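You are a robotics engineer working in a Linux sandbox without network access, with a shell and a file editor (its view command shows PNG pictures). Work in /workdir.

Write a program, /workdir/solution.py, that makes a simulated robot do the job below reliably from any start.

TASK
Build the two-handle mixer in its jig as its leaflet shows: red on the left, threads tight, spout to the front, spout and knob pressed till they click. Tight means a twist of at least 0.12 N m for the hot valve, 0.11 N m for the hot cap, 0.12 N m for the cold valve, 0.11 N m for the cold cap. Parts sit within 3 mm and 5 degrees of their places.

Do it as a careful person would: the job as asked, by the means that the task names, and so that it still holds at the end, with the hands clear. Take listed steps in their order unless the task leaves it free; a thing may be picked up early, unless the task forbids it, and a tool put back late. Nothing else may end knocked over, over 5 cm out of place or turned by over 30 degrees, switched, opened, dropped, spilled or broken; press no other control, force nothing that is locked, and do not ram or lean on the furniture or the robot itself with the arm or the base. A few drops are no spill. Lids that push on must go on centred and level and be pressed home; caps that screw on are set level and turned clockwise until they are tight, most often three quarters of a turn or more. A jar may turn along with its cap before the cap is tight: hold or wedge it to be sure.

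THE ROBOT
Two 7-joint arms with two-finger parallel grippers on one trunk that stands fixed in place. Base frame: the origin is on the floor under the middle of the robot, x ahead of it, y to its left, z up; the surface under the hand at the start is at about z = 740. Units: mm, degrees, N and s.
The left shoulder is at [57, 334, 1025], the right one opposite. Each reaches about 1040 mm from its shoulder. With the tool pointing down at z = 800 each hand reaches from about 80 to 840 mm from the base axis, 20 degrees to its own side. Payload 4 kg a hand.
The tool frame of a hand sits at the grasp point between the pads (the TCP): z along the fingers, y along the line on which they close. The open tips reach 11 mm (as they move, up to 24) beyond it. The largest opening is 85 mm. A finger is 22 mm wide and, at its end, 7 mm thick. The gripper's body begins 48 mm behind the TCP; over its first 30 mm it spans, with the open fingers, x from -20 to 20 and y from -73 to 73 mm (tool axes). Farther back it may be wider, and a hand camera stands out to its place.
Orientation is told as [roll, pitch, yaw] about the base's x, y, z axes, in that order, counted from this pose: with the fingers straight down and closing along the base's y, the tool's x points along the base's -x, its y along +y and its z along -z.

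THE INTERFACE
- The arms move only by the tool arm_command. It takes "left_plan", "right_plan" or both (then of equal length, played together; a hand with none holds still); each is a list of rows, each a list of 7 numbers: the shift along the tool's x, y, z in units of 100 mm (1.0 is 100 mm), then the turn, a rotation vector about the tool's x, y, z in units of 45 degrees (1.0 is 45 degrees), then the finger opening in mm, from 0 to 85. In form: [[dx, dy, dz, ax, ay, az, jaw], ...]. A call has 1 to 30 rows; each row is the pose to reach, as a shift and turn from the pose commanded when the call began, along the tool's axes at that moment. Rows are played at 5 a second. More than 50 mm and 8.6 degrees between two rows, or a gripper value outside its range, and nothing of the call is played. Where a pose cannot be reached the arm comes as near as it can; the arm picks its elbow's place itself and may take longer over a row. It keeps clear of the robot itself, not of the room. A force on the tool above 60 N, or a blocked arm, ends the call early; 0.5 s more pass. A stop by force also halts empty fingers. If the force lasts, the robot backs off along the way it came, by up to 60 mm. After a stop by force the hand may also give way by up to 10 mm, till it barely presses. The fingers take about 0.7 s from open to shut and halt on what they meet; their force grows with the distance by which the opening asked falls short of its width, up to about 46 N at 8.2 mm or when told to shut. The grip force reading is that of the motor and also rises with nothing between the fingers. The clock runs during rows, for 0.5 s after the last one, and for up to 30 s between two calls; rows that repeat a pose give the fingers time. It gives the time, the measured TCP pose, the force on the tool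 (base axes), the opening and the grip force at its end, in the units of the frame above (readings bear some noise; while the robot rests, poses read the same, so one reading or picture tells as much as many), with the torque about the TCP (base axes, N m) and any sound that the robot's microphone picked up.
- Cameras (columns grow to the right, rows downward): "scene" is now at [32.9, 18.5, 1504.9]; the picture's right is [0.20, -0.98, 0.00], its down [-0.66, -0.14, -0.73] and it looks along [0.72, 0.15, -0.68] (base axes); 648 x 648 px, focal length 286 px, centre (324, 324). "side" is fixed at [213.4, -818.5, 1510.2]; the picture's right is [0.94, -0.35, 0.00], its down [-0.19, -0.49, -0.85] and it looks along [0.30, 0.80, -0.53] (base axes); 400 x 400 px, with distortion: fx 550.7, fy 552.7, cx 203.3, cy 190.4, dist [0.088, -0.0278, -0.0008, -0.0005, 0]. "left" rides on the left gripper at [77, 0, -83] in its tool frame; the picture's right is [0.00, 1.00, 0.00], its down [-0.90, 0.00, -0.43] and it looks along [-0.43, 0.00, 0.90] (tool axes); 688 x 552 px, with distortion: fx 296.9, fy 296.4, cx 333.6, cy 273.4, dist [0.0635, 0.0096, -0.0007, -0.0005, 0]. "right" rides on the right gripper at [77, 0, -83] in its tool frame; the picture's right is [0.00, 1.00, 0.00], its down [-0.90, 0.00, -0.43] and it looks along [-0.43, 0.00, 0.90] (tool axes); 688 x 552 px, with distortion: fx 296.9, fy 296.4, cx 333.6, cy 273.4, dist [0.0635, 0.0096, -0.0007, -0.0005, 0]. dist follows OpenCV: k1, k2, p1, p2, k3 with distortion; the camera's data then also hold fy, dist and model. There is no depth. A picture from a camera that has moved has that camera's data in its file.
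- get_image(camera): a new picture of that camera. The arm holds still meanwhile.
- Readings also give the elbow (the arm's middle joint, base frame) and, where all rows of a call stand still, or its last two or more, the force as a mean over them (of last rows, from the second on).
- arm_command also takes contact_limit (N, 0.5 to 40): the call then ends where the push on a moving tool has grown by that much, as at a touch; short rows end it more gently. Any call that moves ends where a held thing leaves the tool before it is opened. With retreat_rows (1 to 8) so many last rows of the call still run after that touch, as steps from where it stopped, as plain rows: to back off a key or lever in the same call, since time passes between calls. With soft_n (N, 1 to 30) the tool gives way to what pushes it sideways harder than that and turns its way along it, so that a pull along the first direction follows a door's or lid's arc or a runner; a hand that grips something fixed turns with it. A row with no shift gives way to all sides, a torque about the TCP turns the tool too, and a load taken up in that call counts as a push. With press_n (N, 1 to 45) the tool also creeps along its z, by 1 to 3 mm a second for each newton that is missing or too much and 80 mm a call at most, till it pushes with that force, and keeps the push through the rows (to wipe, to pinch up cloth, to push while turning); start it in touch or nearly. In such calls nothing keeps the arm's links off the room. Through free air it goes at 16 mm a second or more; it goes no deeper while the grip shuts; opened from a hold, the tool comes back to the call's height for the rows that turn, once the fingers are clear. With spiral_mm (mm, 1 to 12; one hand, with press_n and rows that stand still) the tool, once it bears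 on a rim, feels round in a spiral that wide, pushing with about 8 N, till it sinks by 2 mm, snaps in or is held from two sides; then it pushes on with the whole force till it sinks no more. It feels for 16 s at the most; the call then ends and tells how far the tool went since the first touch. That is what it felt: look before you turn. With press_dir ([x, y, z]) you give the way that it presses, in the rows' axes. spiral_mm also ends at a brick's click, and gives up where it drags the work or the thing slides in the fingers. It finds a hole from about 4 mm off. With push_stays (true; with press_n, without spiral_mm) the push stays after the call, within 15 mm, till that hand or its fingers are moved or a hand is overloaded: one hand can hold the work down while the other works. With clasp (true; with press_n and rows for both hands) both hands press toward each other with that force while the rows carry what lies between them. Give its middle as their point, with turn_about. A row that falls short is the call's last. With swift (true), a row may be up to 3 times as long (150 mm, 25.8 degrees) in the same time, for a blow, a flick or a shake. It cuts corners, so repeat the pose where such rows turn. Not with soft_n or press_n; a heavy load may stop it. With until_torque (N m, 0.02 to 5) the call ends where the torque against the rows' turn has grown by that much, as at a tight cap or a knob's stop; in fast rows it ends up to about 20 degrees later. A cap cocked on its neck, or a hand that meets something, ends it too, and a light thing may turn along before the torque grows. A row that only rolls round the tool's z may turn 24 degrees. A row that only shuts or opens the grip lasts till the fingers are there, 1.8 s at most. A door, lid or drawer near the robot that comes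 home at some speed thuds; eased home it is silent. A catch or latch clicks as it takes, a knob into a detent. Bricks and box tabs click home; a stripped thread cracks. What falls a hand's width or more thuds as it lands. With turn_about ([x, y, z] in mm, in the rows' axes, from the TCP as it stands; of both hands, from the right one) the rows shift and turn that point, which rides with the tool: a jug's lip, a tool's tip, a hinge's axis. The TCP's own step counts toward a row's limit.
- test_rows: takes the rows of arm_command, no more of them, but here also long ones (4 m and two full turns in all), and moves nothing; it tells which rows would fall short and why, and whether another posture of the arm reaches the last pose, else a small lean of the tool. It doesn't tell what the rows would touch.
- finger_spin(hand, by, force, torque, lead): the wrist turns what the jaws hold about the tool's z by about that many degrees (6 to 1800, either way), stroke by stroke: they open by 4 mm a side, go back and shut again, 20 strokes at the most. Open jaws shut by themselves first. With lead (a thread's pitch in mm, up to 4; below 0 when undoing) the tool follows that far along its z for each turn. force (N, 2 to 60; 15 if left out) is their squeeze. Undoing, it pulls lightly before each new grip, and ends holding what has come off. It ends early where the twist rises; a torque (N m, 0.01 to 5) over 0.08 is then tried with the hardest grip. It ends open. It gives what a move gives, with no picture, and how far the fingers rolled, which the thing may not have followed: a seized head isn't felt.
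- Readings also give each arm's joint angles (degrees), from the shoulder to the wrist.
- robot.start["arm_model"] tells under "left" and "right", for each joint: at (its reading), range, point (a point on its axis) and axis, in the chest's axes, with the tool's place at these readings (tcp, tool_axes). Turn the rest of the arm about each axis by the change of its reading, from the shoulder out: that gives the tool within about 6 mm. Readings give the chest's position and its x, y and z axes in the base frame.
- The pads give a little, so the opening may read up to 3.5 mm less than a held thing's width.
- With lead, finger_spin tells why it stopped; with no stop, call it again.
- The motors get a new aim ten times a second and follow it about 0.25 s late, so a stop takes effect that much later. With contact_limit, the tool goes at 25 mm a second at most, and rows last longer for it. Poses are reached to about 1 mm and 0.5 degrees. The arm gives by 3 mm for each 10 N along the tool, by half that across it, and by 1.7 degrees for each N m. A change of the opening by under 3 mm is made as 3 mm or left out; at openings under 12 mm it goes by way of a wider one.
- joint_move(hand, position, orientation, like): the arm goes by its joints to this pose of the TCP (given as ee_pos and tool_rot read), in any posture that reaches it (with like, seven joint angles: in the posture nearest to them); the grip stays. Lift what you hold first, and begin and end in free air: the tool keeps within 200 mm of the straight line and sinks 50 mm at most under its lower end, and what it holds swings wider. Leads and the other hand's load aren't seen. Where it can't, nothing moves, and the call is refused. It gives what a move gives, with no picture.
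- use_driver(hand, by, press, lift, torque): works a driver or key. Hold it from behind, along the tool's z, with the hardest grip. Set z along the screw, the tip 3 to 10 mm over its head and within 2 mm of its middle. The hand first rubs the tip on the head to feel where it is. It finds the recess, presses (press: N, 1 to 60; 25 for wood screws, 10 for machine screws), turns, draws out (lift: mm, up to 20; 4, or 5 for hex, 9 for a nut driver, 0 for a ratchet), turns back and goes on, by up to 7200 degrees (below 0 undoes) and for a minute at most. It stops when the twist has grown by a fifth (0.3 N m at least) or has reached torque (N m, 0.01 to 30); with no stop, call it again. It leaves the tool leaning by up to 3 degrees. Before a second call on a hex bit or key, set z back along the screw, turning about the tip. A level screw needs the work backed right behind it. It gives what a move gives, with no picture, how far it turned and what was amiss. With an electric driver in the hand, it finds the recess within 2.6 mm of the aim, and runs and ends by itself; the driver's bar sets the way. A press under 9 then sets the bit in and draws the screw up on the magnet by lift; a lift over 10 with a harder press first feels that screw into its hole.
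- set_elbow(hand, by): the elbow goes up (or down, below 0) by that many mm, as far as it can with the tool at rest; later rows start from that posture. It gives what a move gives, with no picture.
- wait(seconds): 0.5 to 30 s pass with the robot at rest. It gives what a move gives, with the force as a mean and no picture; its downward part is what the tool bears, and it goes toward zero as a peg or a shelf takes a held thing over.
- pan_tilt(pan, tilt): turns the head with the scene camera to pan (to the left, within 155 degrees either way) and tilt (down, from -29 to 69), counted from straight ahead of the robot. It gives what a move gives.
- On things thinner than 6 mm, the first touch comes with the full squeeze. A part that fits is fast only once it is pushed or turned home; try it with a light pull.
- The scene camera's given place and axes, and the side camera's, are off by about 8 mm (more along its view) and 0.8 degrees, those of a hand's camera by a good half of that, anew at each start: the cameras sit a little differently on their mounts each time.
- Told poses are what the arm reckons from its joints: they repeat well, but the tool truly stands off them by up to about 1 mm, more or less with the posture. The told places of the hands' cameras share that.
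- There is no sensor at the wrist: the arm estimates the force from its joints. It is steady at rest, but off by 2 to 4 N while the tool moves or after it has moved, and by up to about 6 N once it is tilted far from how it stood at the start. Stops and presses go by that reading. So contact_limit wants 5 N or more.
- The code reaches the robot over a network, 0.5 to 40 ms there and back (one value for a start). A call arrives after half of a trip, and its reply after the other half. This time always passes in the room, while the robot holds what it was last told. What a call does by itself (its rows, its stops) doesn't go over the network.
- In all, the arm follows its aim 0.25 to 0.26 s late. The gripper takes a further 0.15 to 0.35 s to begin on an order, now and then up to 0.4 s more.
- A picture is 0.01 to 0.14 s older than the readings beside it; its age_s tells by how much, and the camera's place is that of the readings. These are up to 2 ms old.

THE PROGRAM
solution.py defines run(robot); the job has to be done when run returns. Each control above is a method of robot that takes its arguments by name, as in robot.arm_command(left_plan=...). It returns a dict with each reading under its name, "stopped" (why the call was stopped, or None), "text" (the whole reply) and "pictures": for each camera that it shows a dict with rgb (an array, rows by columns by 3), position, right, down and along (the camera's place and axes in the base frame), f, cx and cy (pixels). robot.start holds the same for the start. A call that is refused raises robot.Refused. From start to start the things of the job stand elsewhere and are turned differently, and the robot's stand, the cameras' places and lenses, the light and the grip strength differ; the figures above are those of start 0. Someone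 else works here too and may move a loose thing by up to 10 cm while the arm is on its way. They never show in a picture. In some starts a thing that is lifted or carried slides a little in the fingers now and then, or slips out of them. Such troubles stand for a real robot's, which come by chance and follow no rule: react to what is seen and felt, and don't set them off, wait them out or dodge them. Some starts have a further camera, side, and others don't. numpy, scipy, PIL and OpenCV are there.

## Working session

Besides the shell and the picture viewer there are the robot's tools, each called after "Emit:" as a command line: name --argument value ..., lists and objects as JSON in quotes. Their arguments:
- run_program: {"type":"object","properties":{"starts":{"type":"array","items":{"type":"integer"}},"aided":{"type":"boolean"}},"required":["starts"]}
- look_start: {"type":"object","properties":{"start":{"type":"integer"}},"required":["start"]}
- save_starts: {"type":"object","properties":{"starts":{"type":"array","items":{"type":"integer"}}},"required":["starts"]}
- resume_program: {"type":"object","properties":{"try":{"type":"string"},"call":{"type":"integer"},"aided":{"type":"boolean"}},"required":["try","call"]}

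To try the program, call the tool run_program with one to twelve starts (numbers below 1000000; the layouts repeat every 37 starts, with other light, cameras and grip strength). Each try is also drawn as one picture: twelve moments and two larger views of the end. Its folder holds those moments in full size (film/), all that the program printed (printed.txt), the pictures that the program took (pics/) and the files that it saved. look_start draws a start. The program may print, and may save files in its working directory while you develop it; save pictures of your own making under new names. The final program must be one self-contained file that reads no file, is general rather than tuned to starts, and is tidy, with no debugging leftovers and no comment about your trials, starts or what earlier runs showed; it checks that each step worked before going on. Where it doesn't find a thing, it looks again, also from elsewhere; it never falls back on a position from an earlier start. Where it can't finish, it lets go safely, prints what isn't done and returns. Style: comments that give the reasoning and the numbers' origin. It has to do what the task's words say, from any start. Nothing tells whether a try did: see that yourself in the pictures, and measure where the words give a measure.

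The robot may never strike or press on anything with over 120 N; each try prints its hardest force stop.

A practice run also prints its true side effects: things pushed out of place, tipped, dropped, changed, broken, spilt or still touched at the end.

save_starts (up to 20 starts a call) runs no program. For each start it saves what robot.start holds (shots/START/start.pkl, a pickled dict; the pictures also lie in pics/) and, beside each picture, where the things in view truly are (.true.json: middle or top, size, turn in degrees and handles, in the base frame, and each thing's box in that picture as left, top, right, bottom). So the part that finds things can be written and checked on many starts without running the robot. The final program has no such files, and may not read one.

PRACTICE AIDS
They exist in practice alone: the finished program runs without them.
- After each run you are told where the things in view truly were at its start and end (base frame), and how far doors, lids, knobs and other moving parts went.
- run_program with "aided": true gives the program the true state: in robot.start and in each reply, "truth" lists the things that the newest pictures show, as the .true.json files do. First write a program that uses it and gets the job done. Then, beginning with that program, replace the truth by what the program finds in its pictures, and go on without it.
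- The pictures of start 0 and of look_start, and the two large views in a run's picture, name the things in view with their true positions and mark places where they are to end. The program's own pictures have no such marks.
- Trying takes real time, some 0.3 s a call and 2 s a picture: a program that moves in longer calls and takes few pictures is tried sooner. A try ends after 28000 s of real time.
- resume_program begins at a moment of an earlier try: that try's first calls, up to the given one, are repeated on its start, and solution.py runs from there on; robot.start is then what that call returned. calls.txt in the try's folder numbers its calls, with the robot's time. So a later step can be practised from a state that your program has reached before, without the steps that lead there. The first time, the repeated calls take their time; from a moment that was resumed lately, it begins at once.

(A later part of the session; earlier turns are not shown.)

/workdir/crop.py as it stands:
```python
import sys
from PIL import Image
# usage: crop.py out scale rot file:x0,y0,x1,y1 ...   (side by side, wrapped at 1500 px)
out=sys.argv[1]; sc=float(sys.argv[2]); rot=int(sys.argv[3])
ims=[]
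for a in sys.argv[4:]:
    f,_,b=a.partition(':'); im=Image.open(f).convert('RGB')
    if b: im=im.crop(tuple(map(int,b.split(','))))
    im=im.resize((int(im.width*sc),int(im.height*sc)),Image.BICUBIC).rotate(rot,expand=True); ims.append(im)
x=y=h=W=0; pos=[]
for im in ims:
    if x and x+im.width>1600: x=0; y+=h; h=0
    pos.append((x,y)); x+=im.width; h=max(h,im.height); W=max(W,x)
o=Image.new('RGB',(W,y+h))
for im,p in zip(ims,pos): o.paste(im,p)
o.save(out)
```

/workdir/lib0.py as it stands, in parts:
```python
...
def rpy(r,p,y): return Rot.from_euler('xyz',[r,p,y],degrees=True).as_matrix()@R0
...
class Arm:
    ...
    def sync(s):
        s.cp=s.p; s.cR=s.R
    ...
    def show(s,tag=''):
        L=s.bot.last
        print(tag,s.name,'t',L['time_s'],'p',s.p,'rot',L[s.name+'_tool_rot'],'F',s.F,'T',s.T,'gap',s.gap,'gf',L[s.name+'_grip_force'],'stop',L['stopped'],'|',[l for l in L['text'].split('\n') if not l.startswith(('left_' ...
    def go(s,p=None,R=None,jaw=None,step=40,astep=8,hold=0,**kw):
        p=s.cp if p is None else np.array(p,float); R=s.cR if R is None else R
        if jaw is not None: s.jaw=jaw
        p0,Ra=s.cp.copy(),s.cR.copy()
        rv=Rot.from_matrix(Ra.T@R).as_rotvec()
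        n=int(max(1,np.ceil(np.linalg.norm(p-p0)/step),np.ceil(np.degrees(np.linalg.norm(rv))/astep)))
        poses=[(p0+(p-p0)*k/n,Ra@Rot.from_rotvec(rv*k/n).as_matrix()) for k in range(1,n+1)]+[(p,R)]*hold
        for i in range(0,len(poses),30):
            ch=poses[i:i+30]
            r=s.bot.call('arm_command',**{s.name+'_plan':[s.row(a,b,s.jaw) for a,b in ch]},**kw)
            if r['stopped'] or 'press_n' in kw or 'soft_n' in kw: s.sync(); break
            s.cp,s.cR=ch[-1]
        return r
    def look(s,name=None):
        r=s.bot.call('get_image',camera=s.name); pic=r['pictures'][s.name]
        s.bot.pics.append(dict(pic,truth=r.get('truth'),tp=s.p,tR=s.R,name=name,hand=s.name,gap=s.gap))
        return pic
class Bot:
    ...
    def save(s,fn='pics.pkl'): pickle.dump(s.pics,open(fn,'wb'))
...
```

View /workdir/v/a.png

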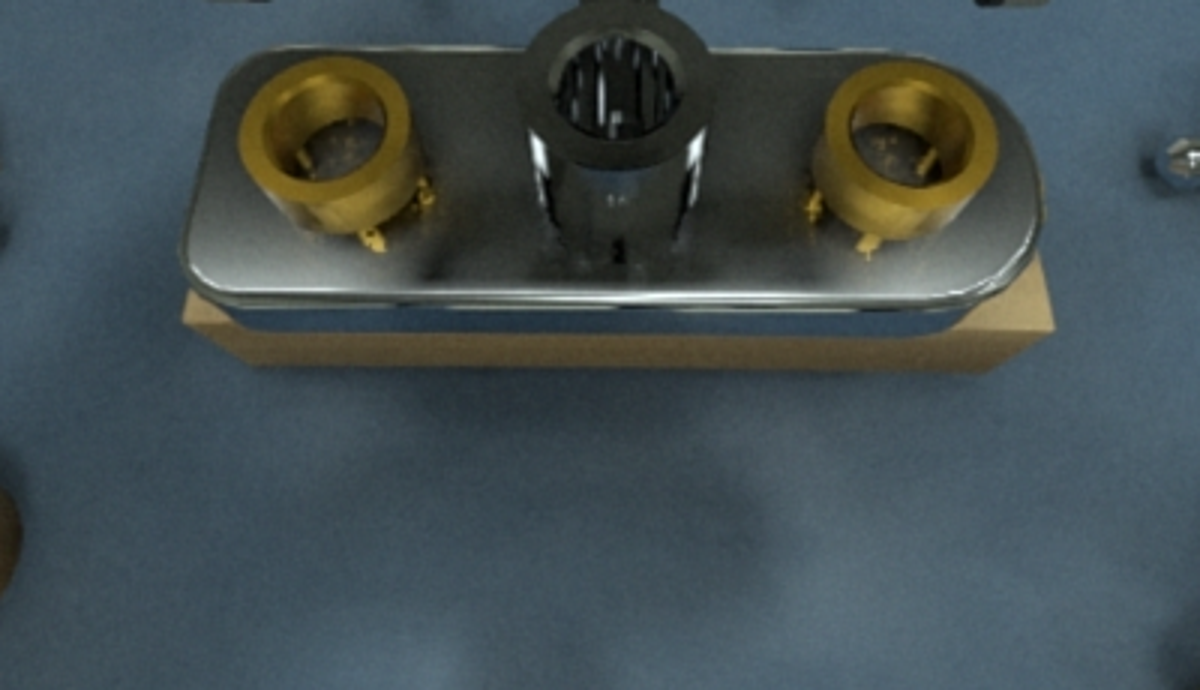

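View /workdir/v/b.png

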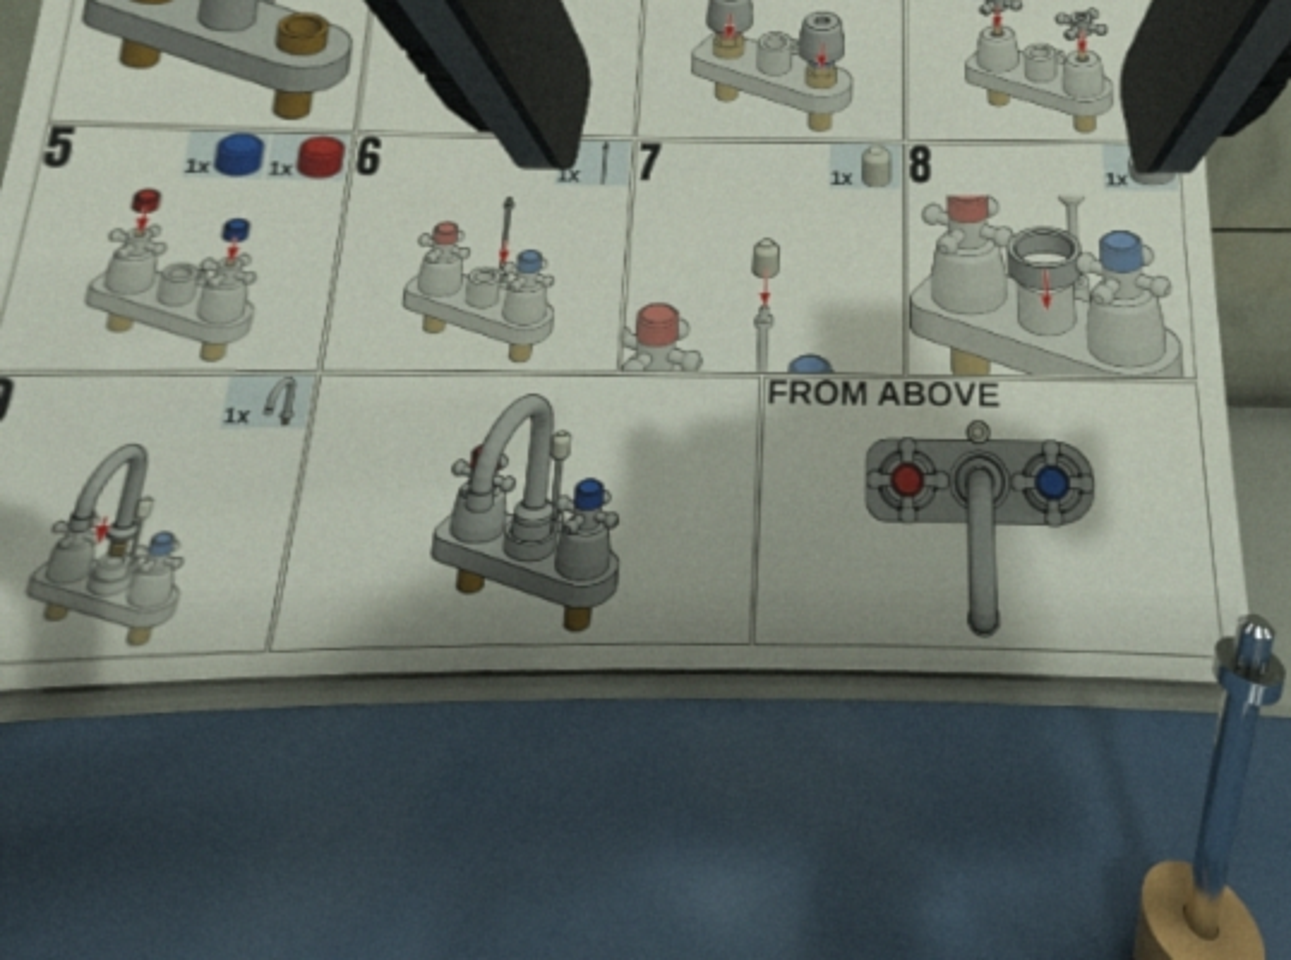

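```bash
cd /workdir; cat > ex1.py <<'E'
CAM=np.array([77,0,-83.])
def view(A,target,pitch,yaw,dist,off=15,name=None):
    R=rpy(0,pitch,yaw)
    d=R@np.array([-np.sin(np.radians(off)),0,np.cos(np.radians(off))])
    c=np.array(target,float)-d*dist
    p=c-R@CAM
    A.go([A.cp[0],A.cp[1],max(A.cp[2],p[2],900)])
    A.go([p[0],p[1],max(p[2],900)],R)
    A.go(p,R,hold=2); A.show(name); A.look(name)
def run(robot):
    b=Bot(robot); L,R=b.L,b.R
    view(R,[585,10,790],-40,0,85,10,'cvalve')
    view(R,[585,10,815],10,0,80,8,'cvalve top')
    view(R,[538,21,761],0,-30,100,5,'hvalve')
    view(R,[585,-65,775],-25,0,90,5,'shroud')
    view(R,[585,-65,788],0,0,80,0,'shroud top')
    view(R,[675,-10,765],0,0,100,0,'handle top')
    view(R,[675,-10,765],-25,45,90,0,'handle')
    view(R,[680,-110,760],-30,45,85,0,'knob')
    view(R,[585,-140,760],-30,45,85,0,'cap')
    view(R,[780,0,820],-40,30,100,15,'rod')
    view(R,[675,150,820],-30,80,110,15,'body')
    R.go([600,-100,1000]); R.go([450,-250,1050],rpy(0,0,0))
    view(L,[790,337,830],-40,0,190,20,'spout')
    view(L,[737,458,760],-25,0,90,0,'ring')
    L.go([650,150,1000],rpy(0,0,0))
    view(L,[675,150,835],0,0,90,0,'bodytop')
    b.save()
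E
cat lib0.py ex1.py > solution.py
```

```text
(no output)
```

Emit:
run_program --starts '[0]' --aided true

```text
start 0: the program ran to its end; ended at 76 s after 59 calls; force stops 0; side effects: none; picture: runs/004_start0/film.png
truly, at the start (base frame, mm): bell shroud middle [541.0, 354.0, 769.0], turned 29.0 degrees; cross handle middle [662.0, 324.0, 760.0], turned -21.0 degrees; bell shroud middle [585.0, -65.0, 769.0], turned -90.0 degrees; cross handle middle [675.0, -10.0, 760.0], turned -90.0 degrees; spout ring middle [737.0, 458.0, 758.0], turned 95.0 degrees; waste rod middle [780.0, 0.0, 797.0], turned -90.0 degrees; hot valve middle [538.0, 21.0, 761.0], turned -121.0 degrees; hot cap middle [628.0, 449.0, 757.0], turned -171.0 degrees; cold valve middle [585.0, 10.0, 784.0], turned -90.0 degrees; cold cap middle [585.0, -140.0, 757.0], turned -90.0 degrees; swan spout middle [789.0, 337.0, 834.0], turned -179.0 degrees; rod knob middle [680.0, -110.0, 760.0], turned -90.0 degrees; tap body middle [657.0, 150.0, 793.0], turned -90.0 degrees; tap board middle [690.0, 150.0, 763.0], turned -90.0 degrees
truly, at the end (base frame, mm): bell shroud middle [541.0, 354.0, 769.0], turned 29.0 degrees; cross handle middle [662.0, 324.0, 760.0], turned -21.0 degrees; bell shroud middle [585.0, -65.0, 769.0], turned -90.0 degrees; cross handle middle [675.0, -10.0, 760.0], turned -90.0 degrees; spout ring middle [737.0, 458.0, 758.0], turned 95.0 degrees; waste rod middle [780.0, 0.0, 797.0], turned -90.0 degrees; hot valve middle [538.0, 21.0, 761.0], turned -118.0 degrees; hot cap middle [628.0, 449.0, 757.0], turned -171.0 degrees; cold valve middle [585.0, 10.0, 784.0], turned -90.0 degrees; cold cap middle [585.0, -140.0, 757.0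], turned -90.0 degrees; swan spout middle [800.0, 336.0, 834.0], turned 167.0 degrees; rod knob middle [680.0, -110.0, 760.0], turned -90.0 degrees; tap body middle [657.0, 150.0, 793.0], turned -90.0 degrees; tap board middle [690.0, 150.0, 763.0], turned -90.0 degrees; mixer leaflet middle [960.0, 150.0, 873.0], turned -90.0 degrees
ap 85.1 gf 0.1 stop None | ["right joints allow a turn about the tool's z of: [330.0, -30.0]"]
hvalve right t 16.0 p [600.3 -14.1 797.4] rot [-0.9, -2.8, -30.2] F [-10.8  -5.6  40.1] T [-1.72  0.81 -0.13] gap 86.1 gf 1.8 stop None | ["right joints allow a turn about the tool's z of: [320.0, -90.0]"]
shroud right t 20.4 p [647.7 -64.7 809.7] rot [0.1, -27.7, -0.1] F [-1.9 -1.   3.4] T [ 0.21 -0.18 -0.06] gap 85.1 gf 0.0 stop None | ["right joints allow a turn about the tool's z of: [360.0, -80.0]"]
shroud top right t 24.7 p [665.7 -65.1 784.9] rot [0.1, -2.7, 0.0] F [-2.4 -0.2 -0.8] T [ 0.1  -0.34  0.09] gap 85.1 gf 0.0 stop None | ["right joints allow a turn about the tool's z of: [350.0, -40.0]"]
handle top right t 30.8 p [726.8 -28.2 785. ] rot [0.1, -2.9, 0.1] F [-1.6  0.   1.2] T [-0.05 -0.38 -0.04] gap 85.1 gf 0.1 stop None | ["right joints allow a turn about the tool's z of: [330.0, -30.0]"]
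handle right t 35.9 p [695.8  18.7 805.8] rot [-2.2, -27.4, 46.1] F [-0.2 -1.   3. ] T [0.09 0.05 0.02] gap 85.1 gf 0.0 stop None | ["right joints allow a turn about the tool's z of: [360.0, -10.0]"]
knob right t 39.8 p [699.6 -81.8 802.2] rot [-2.5, -32.1, 46.3] F [ 1.  -0.2  2.7] T [-0.01  0.14 -0.02] gap 85.1 gf 0.0 stop None | ["right joints allow a turn about the tool's z of: [360.0, -20.0]"]
cap right t 44.7 p [ 603.7 -110.   799. ] rot [-2.1, -32.5, 46.3] F [ 0.1 -0.9  8.5] T [0.34 0.34 0.37] gap 86.1 gf 2.5 stop None | ["right joints allow a turn about the tool's z of: [360.0, -130.0]"]
rod right t 49.7 p [777.   -3.8 869.8] rot [-2.1, -42.6, 31.4] F [-0.5 -2.4  2.6] T [0.45 0.1  0.07] gap 85.1 gf 0.2 stop None | ["right joints allow a turn about the tool's z of: [360.0, -40.0]"]
body right t 53.8 p [697.9 102.7 866.9] rot [-4.6, -35.0, 64.3] F [ 2.2 -0.1 -0.3] T [0.16 0.17 0.12] gap 85.1 gf 0.1 stop None | ["right joints allow a turn about the tool's z of: [350.0, 0.0]"]
spout left t 63.1 p [737.6 336.6 911.1] rot [0.2, -39.9, -0.3] F [0.8 0.1 0. ] T [-0.16  0.3  -0.13] gap 85.1 gf 0.0 stop None | ["left joints allow a turn about the tool's z of: [60.0, -360.0]"]
ring left t 67.8 p [803.7 457.7 799. ] rot [-0.2, -25.2, 0.1] F [-1.9  0.7 -0.7] T [-0.08 -0.13 -0.06] gap 85.1 gf 0.0 stop None | ["left joints allow a turn about the tool's z of: [20.0, -360.0]"]
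bodytop left t 75.6 p [752.1 149.1 841.7] rot [-0.1, -0.1, 0.2] F [ 0.4 -0.1  1.3] T [ 0.02  0.09 -0.1 ] gap 85.1 gf 0.0 stop None | ["left joints allow a turn about the tool's z of: [20.0, -330.0]"]
```

```bash
cd /workdir; head -3 runs/004_start0/printed.txt | cut -c1-250; python3 - <<'E'
import pickle,numpy as np
from PIL import Image
P=pickle.load(open('runs/004_start0/pics.pkl','rb'))
for i,p in enumerate(P):
    Image.fromarray(p['rgb']).save(f'v/p{i}.png'); print(i,p['name'],p['position'])
E
python3 crop.py v/a.png 2 180 v/p0.png:200,30,460,330 v/p1.png:200,30,460,330 v/p2.png:200,30,460,330 v/p3.png:200,30,460,330 v/p4.png:200,30,460,330 v/p5.png:200,0,560,300
```

```text
cvalve right t 5.5 p [632.    9.6 831.3] rot [-0.3, -39.9, 0.2] F [-1.4 -0.8  3.2] T [ 0.12  0.04 -0.18] gap 85.1 gf 0.1 stop None | ["right joints allow a turn about the tool's z of: [360.0, -100.0]"]
cvalve top right t 11.3 p [651.7   9.5 799.6] rot [0.1, 7.1, 0.0] F [-1.2  3.1  2.1] T [-0.45 -0.21  0.02] gap 85.1 gf 0.1 stop None | ["right joints allow a turn about the tool's z of: [330.0, -30.0]"]
hvalve right t 16.0 p [600.3 -14.1 797.4] rot [-0.9, -2.8, -30.2] F [-10.8  -5.6  40.1] T [-1.72  0.81 -0.13] gap 86.1 gf 1.8 stop None | ["right joints allow a turn about the tool's z of: [320.0, -90.0]"]
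0 cvalve [519.9   9.7 845.1]
1 cvalve top [585.9   9.5 890.9]
2 hvalve [531.1  27.9 876.2]
3 shroud [540.6 -64.3 846.6]
4 shroud top [584.7 -64.9 863.8]
5 handle top [645.8 -28.  863.5]
6 handle [619.6 -55.3 843.6]
7 knob [ 621.8 -158.2  831. ]
8 cap [ 525.8 -187.   827.1]
9 rod [679.2 -59.5 878.3]
10 body [644.    6.2 889.9]
11 spout [625.8 337.1 925.3]
12 ring [699.2 457.9 841.8]
13 bodytop [675.4 149.4 924.7]
```

View /workdir/v/a.png

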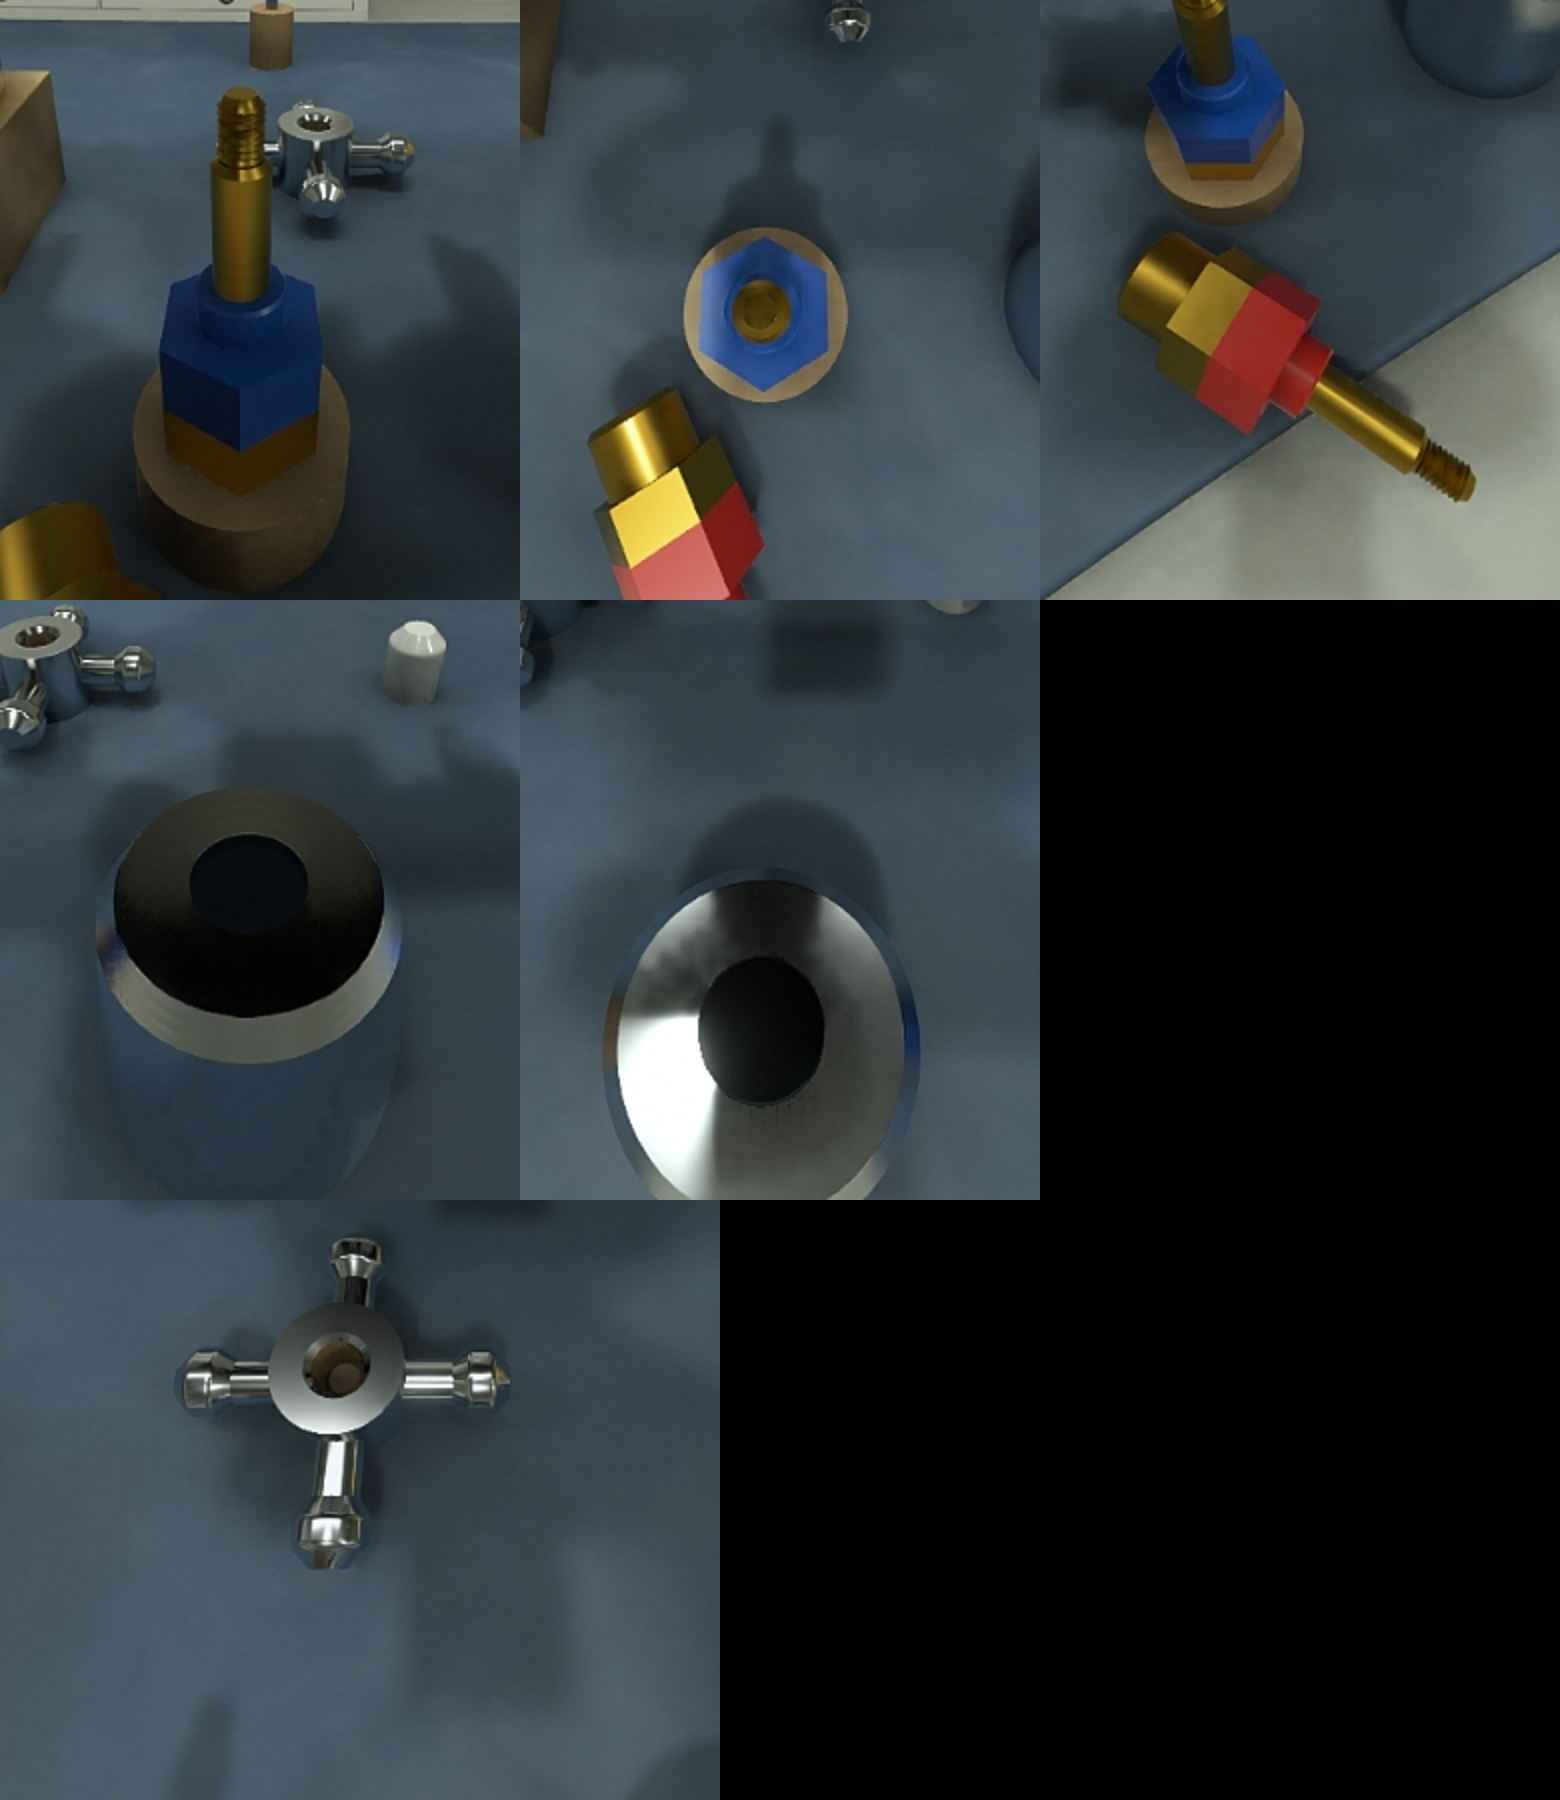

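```bash
cd /workdir; python3 crop.py v/a.png 1.7 180 v/p6.png:200,0,500,250 v/p7.png:200,0,500,250 v/p8.png:200,0,500,250 v/p9.png:200,30,500,400 v/p10.png:200,0,500,370 v/p11.png:100,30,400,400 v/p12.png:200,0,500,250 v/p13.png:80,0,600,250
```

```text
(no output)
```

View /workdir/v/a.png

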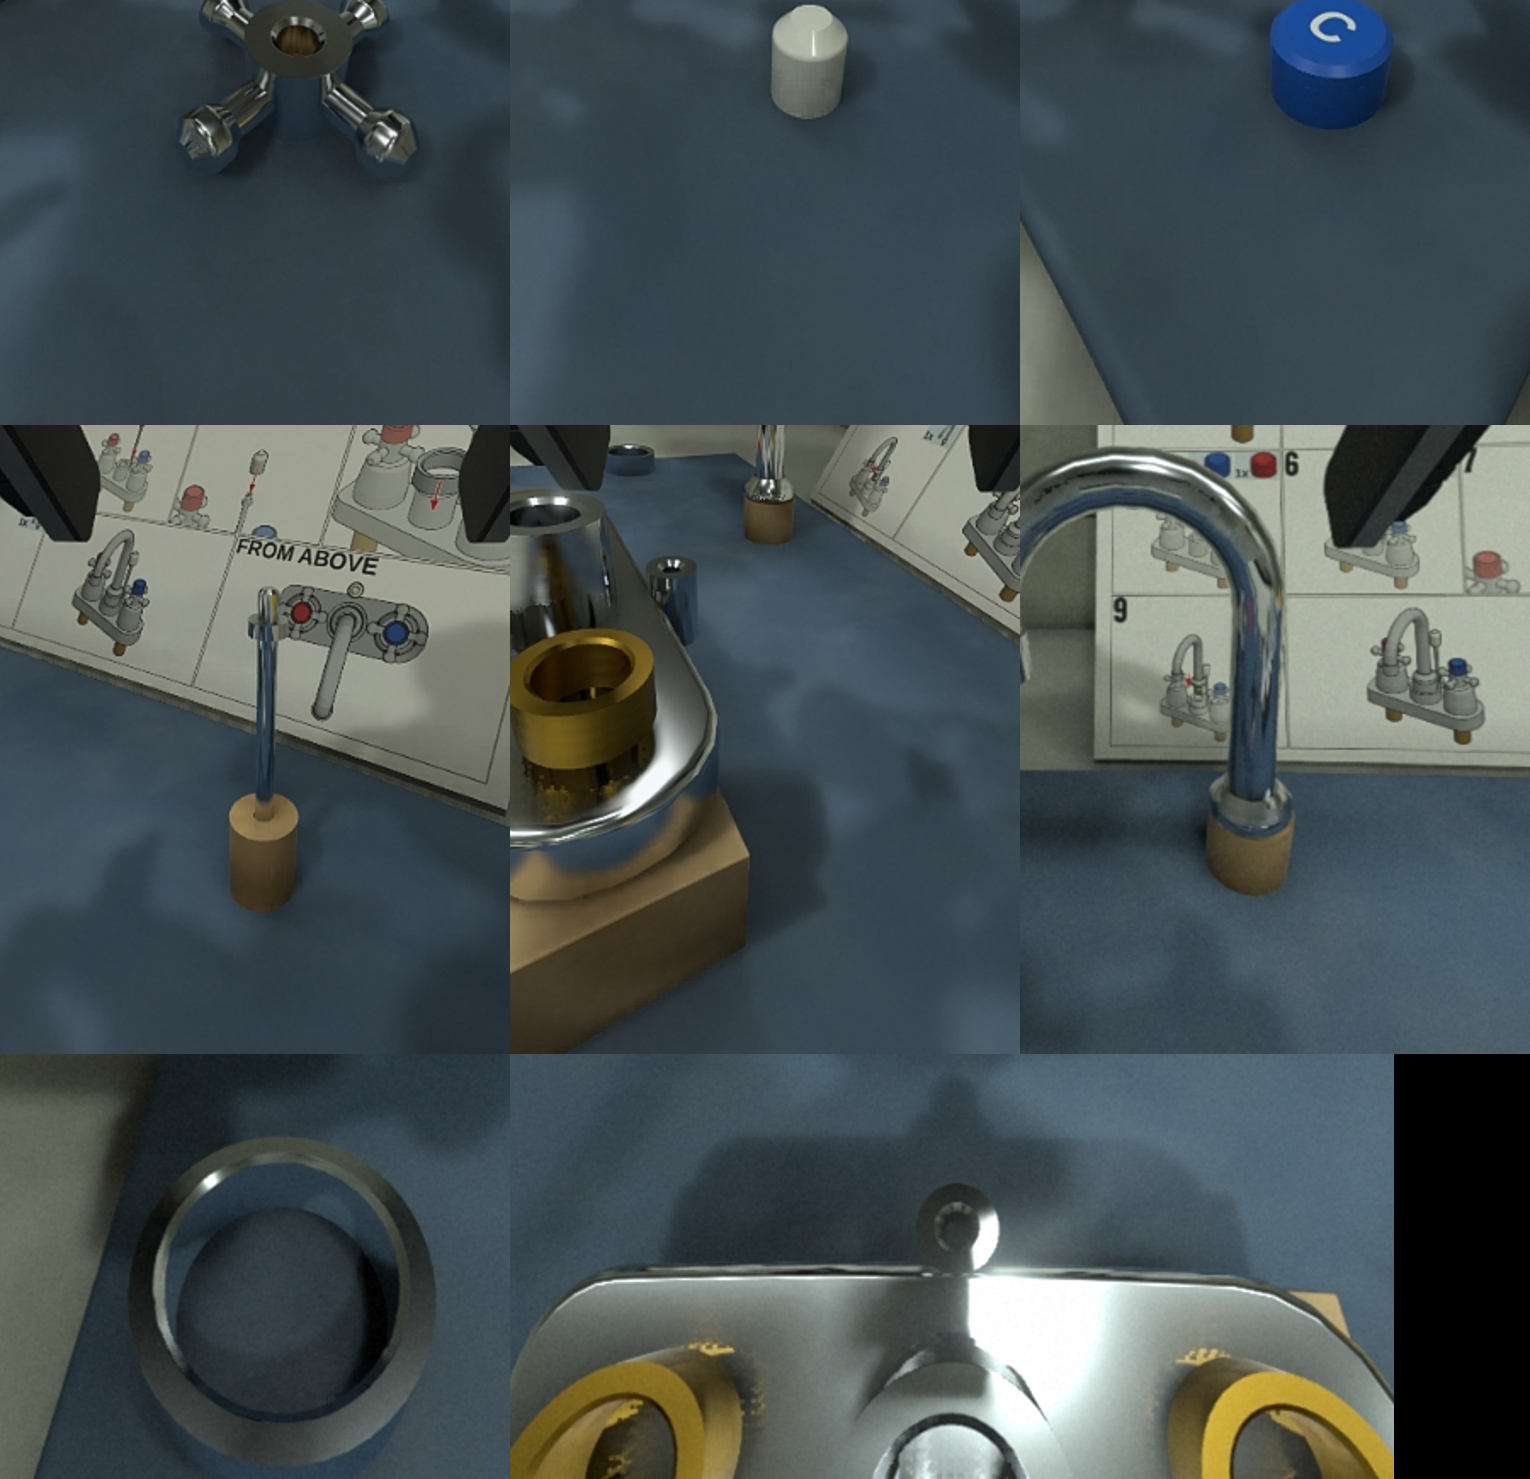

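```bash
cd /workdir; python3 crop.py v/a.png 0.58 180 $(for s in 1 2 3 4 5 6 7 8 9 10 11 12; do echo shots/$s/pics/000_left.png; done); python3 - <<'E'
import pickle
for s in range(0,37,3):
    d=pickle.load(open(f'/workdir/shots/{s}/start.pkl','rb'))
    p=d['pictures']['left'];q=d['pictures']['right']
    print(s,p['rgb'].shape,p['f'],p['fy'],p['cx'],p['cy'],p['dist'],q['f'],d['left_ee_pos'],d['right_ee_pos'],d['left_tool_rot'],d['left_joint angles'],d['right_joint angles'])
E
```

```text
0 (552, 688, 3) 296.9 296.4 333.6 273.4 [ 0.0635  0.0096 -0.0007 -0.0005  0.    ] 296.9 [463.5, 283.4, 1091.0] [431.7, -158.1, 1066.2] [0.0, 0.0, 0.0] [-38.0, 26.2, -70.1, 81.9, 24.5, 88.7, 149.4] [-7.2, 18.9, -44.4, 85.6, 13.3, 80.9, 142.2]
3 (552, 688, 3) 296.9 296.4 333.6 273.4 [ 0.0635  0.0096 -0.0007 -0.0005  0.    ] 296.9 [471.5, 270.4, 1069.7] [501.9, -208.3, 1043.1] [0.0, 0.0, 0.1] [-31.1, 24.2, -59.4, 83.7, 20.9, 83.8, 151.6] [-13.7, 27.6, -46.7, 79.9, 20.0, 80.9, 147.2]
6 (552, 688, 3) 296.9 296.4 333.6 273.4 [ 0.0635  0.0096 -0.0007 -0.0005  0.    ] 296.9 [440.9, 131.0, 1043.1] [498.1, -402.0, 1050.3] [0.0, 0.1, 0.0] [7.4, 19.7, -28.3, 85.6, 9.4, 77.1, 143.6] [33.6, 29.5, 70.3, 84.4, -27.7, 85.3, -143.5]
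9 (552, 688, 3) 296.9 296.4 333.6 273.4 [ 0.0635  0.0096 -0.0007 -0.0005  0.    ] 296.9 [436.2, 144.5, 1105.6] [420.6, -184.8, 1073.4] [0.0, 0.1, 0.0] [0.1, 18.2, -37.4, 77.5, 10.9, 87.9, 143.5] [-9.7, 14.7, -40.9, 88.3, 9.7, 80.6, 148.2]
12 (552, 688, 3) 296.9 296.4 333.6 273.4 [ 0.0635  0.0096 -0.0007 -0.0005  0.    ] 296.9 [447.9, 307.5, 1105.2] [443.9, -118.4, 1068.2] [0.0, 0.0, 0.0] [-44.9, 23.7, -72.6, 82.6, 22.5, 89.9, 153.7] [6.7, 20.8, -32.3, 80.2, 11.0, 82.2, 141.1]
15 (552, 688, 3) 296.9 296.4 333.6 273.4 [ 0.0635  0.0096 -0.0007 -0.0005  0.    ] 296.9 [428.7, 166.8, 1081.2] [428.8, -165.5, 1124.0] [0.0, -0.1, 0.1] [-2.1, 15.6, -34.5, 84.7, 8.9, 82.3, 147.3] [-2.3, 15.4, -36.0, 77.2, 9.0, 90.2, 147.4]
18 (552, 688, 3) 296.9 296.4 333.6 273.4 [ 0.0635  0.0096 -0.0007 -0.0005  0.    ] 296.9 [450.1, 92.4, 1123.8] [474.0, -265.5, 1069.6] [0.0, 0.0, 0.0] [18.4, 21.2, -20.5, 67.4, 7.3, 92.6, 142.7] [-36.5, 34.5, -79.9, 83.0, 33.9, 90.1, 138.7]
21 (552, 688, 3) 296.9 296.4 333.6 273.4 [ 0.0635  0.0096 -0.0007 -0.0005  0.    ] 296.9 [436.6, 145.3, 1071.1] [495.9, -224.0, 1029.7] [0.1, 0.0, 0.1] [5.7, 17.3, -28.1, 83.4, 8.2, 81.3, 146.0] [-22.9, 31.6, -60.8, 83.5, 27.8, 80.8, 141.5]
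24 (552, 688, 3) 296.9 296.4 333.6 273.4 [ 0.0635  0.0096 -0.0007 -0.0005  0.    ] 296.9 [435.6, 147.4, 1133.2] [454.8, -297.6, 1080.8] [0.2, -0.3, 0.2] [7.2, 16.1, -26.9, 73.4, 7.6, 92.0, 147.1] [-45.0, 33.2, -85.0, 85.3, 33.1, 91.2, 141.7]
27 (552, 688, 3) 296.9 296.4 333.6 273.4 [ 0.0635  0.0096 -0.0007 -0.0005  0.    ] 296.9 [451.8, 85.9, 1045.6] [483.7, -419.0, 1063.1] [0.0, 0.0, 0.0] [17.9, 23.0, -21.1, 79.4, 8.2, 79.2, 140.9] [32.2, 26.7, 69.6, 84.6, -25.0, 85.7, -142.8]
30 (552, 688, 3) 296.9 296.4 333.6 273.4 [ 0.0635  0.0096 -0.0007 -0.0005  0.    ] 296.9 [475.8, 263.0, 1085.6] [447.3, -108.0, 1037.0] [0.0, 0.0, 0.0] [-31.4, 26.5, -64.7, 80.2, 23.9, 87.9, 148.4] [7.8, 22.9, -32.7, 83.3, 12.4, 77.4, 138.8]
33 (552, 688, 3) 296.9 296.4 333.6 273.4 [ 0.0635  0.0096 -0.0007 -0.0005  0.    ] 296.9 [420.2, 187.1, 1121.0] [432.8, -155.3, 1131.6] [0.0, 0.0, 0.1] [-2.3, 12.2, -30.5, 80.8, 6.2, 88.7, 152.1] [-1.4, 16.9, -37.7, 74.3, 10.2, 92.1, 145.4]
36 (552, 688, 3) 296.9 296.4 333.6 273.4 [ 0.0635  0.0096 -0.0007 -0.0005  0.    ] 296.9 [504.0, 202.9, 1035.0] [423.2, -180.6, 1129.6] [-0.1, 0.0, 0.0] [-16.0, 30.6, -53.2, 80.1, 24.2, 81.2, 143.1] [-4.3, 13.5, -35.0, 78.3, 7.6, 90.5, 150.1]
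```

View /workdir/v/a.png

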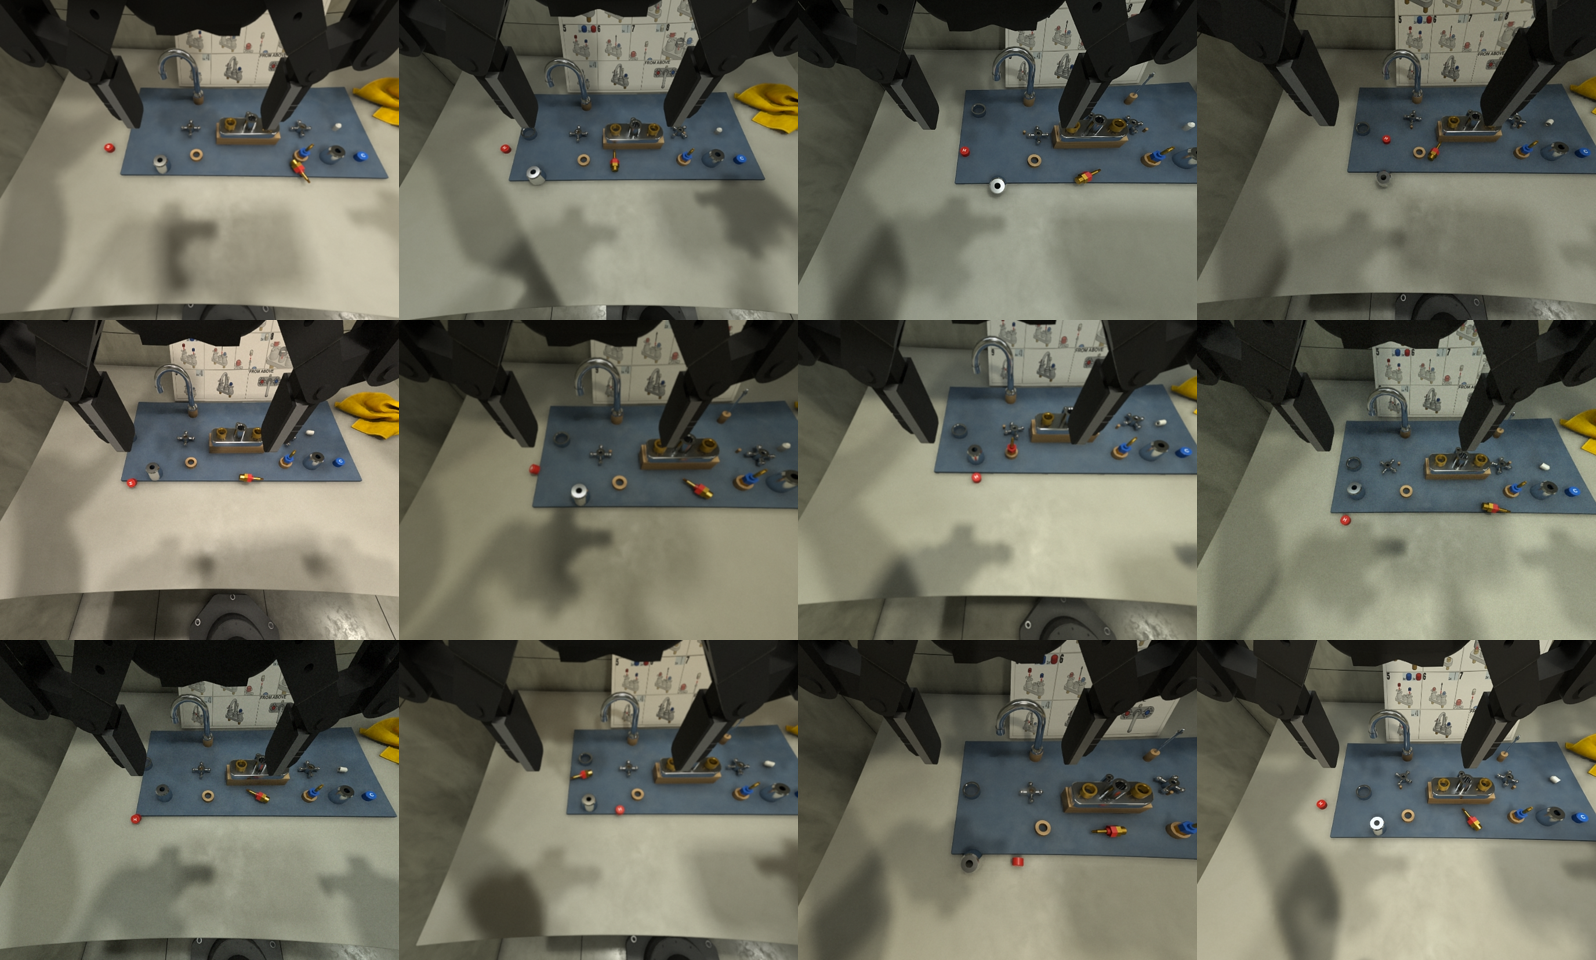

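```bash
cd /workdir; python3 - <<'E'
s=open('lib0.py').read()
s=s.replace("if r['stopped'] or 'press_n' in kw or 'soft_n' in kw: s.sync(); break","if r['stopped'] or 'press_n' in kw or 'soft_n' in kw or 'out of reach' in r['text']: s.sync(); break")
s=s.replace("if not l.startswith(('left_','right_','time_s','chest','head pan'))","if not l.startswith(('left_','right_','time_s','chest','head pan')) and 'joints allow' not in l")
open('lib0.py','w').write(s)
E
cat > ex1.py <<'E'
def run(robot):
    b=Bot(robot); L,R=b.L,b.R
    T={t['name']:t for t in robot.start['truth']}
    c=np.array(T['tap body']['centre'])-[7,0,0]
    R.go([400,-400,1066])
    L.go([c[0],c[1],1000])
    for yaw,z,d,pit in [(0,1000,(-80,0),0),(0,900,(-20,0),0),(0,900,(-60,40),-15),(0,880,(0,0),-35),(45,900,(-20,-20),0),(90,900,(0,0),0),(90,950,(0,-50),0),(135,900,(0,0),0),(180,900,(0,0),0),(180,940,(20,0),0),(225,900,(0,0),0),(270,900,(0,0),0),(270,950,(-60,0),0)]:
        L.go([c[0]+d[0],c[1]+d[1],z],rpy(0,pit,yaw)); L.show(); L.look('cal')
    b.save()
E
cat lib0.py ex1.py > solution.py
```

```text
(no output)
```

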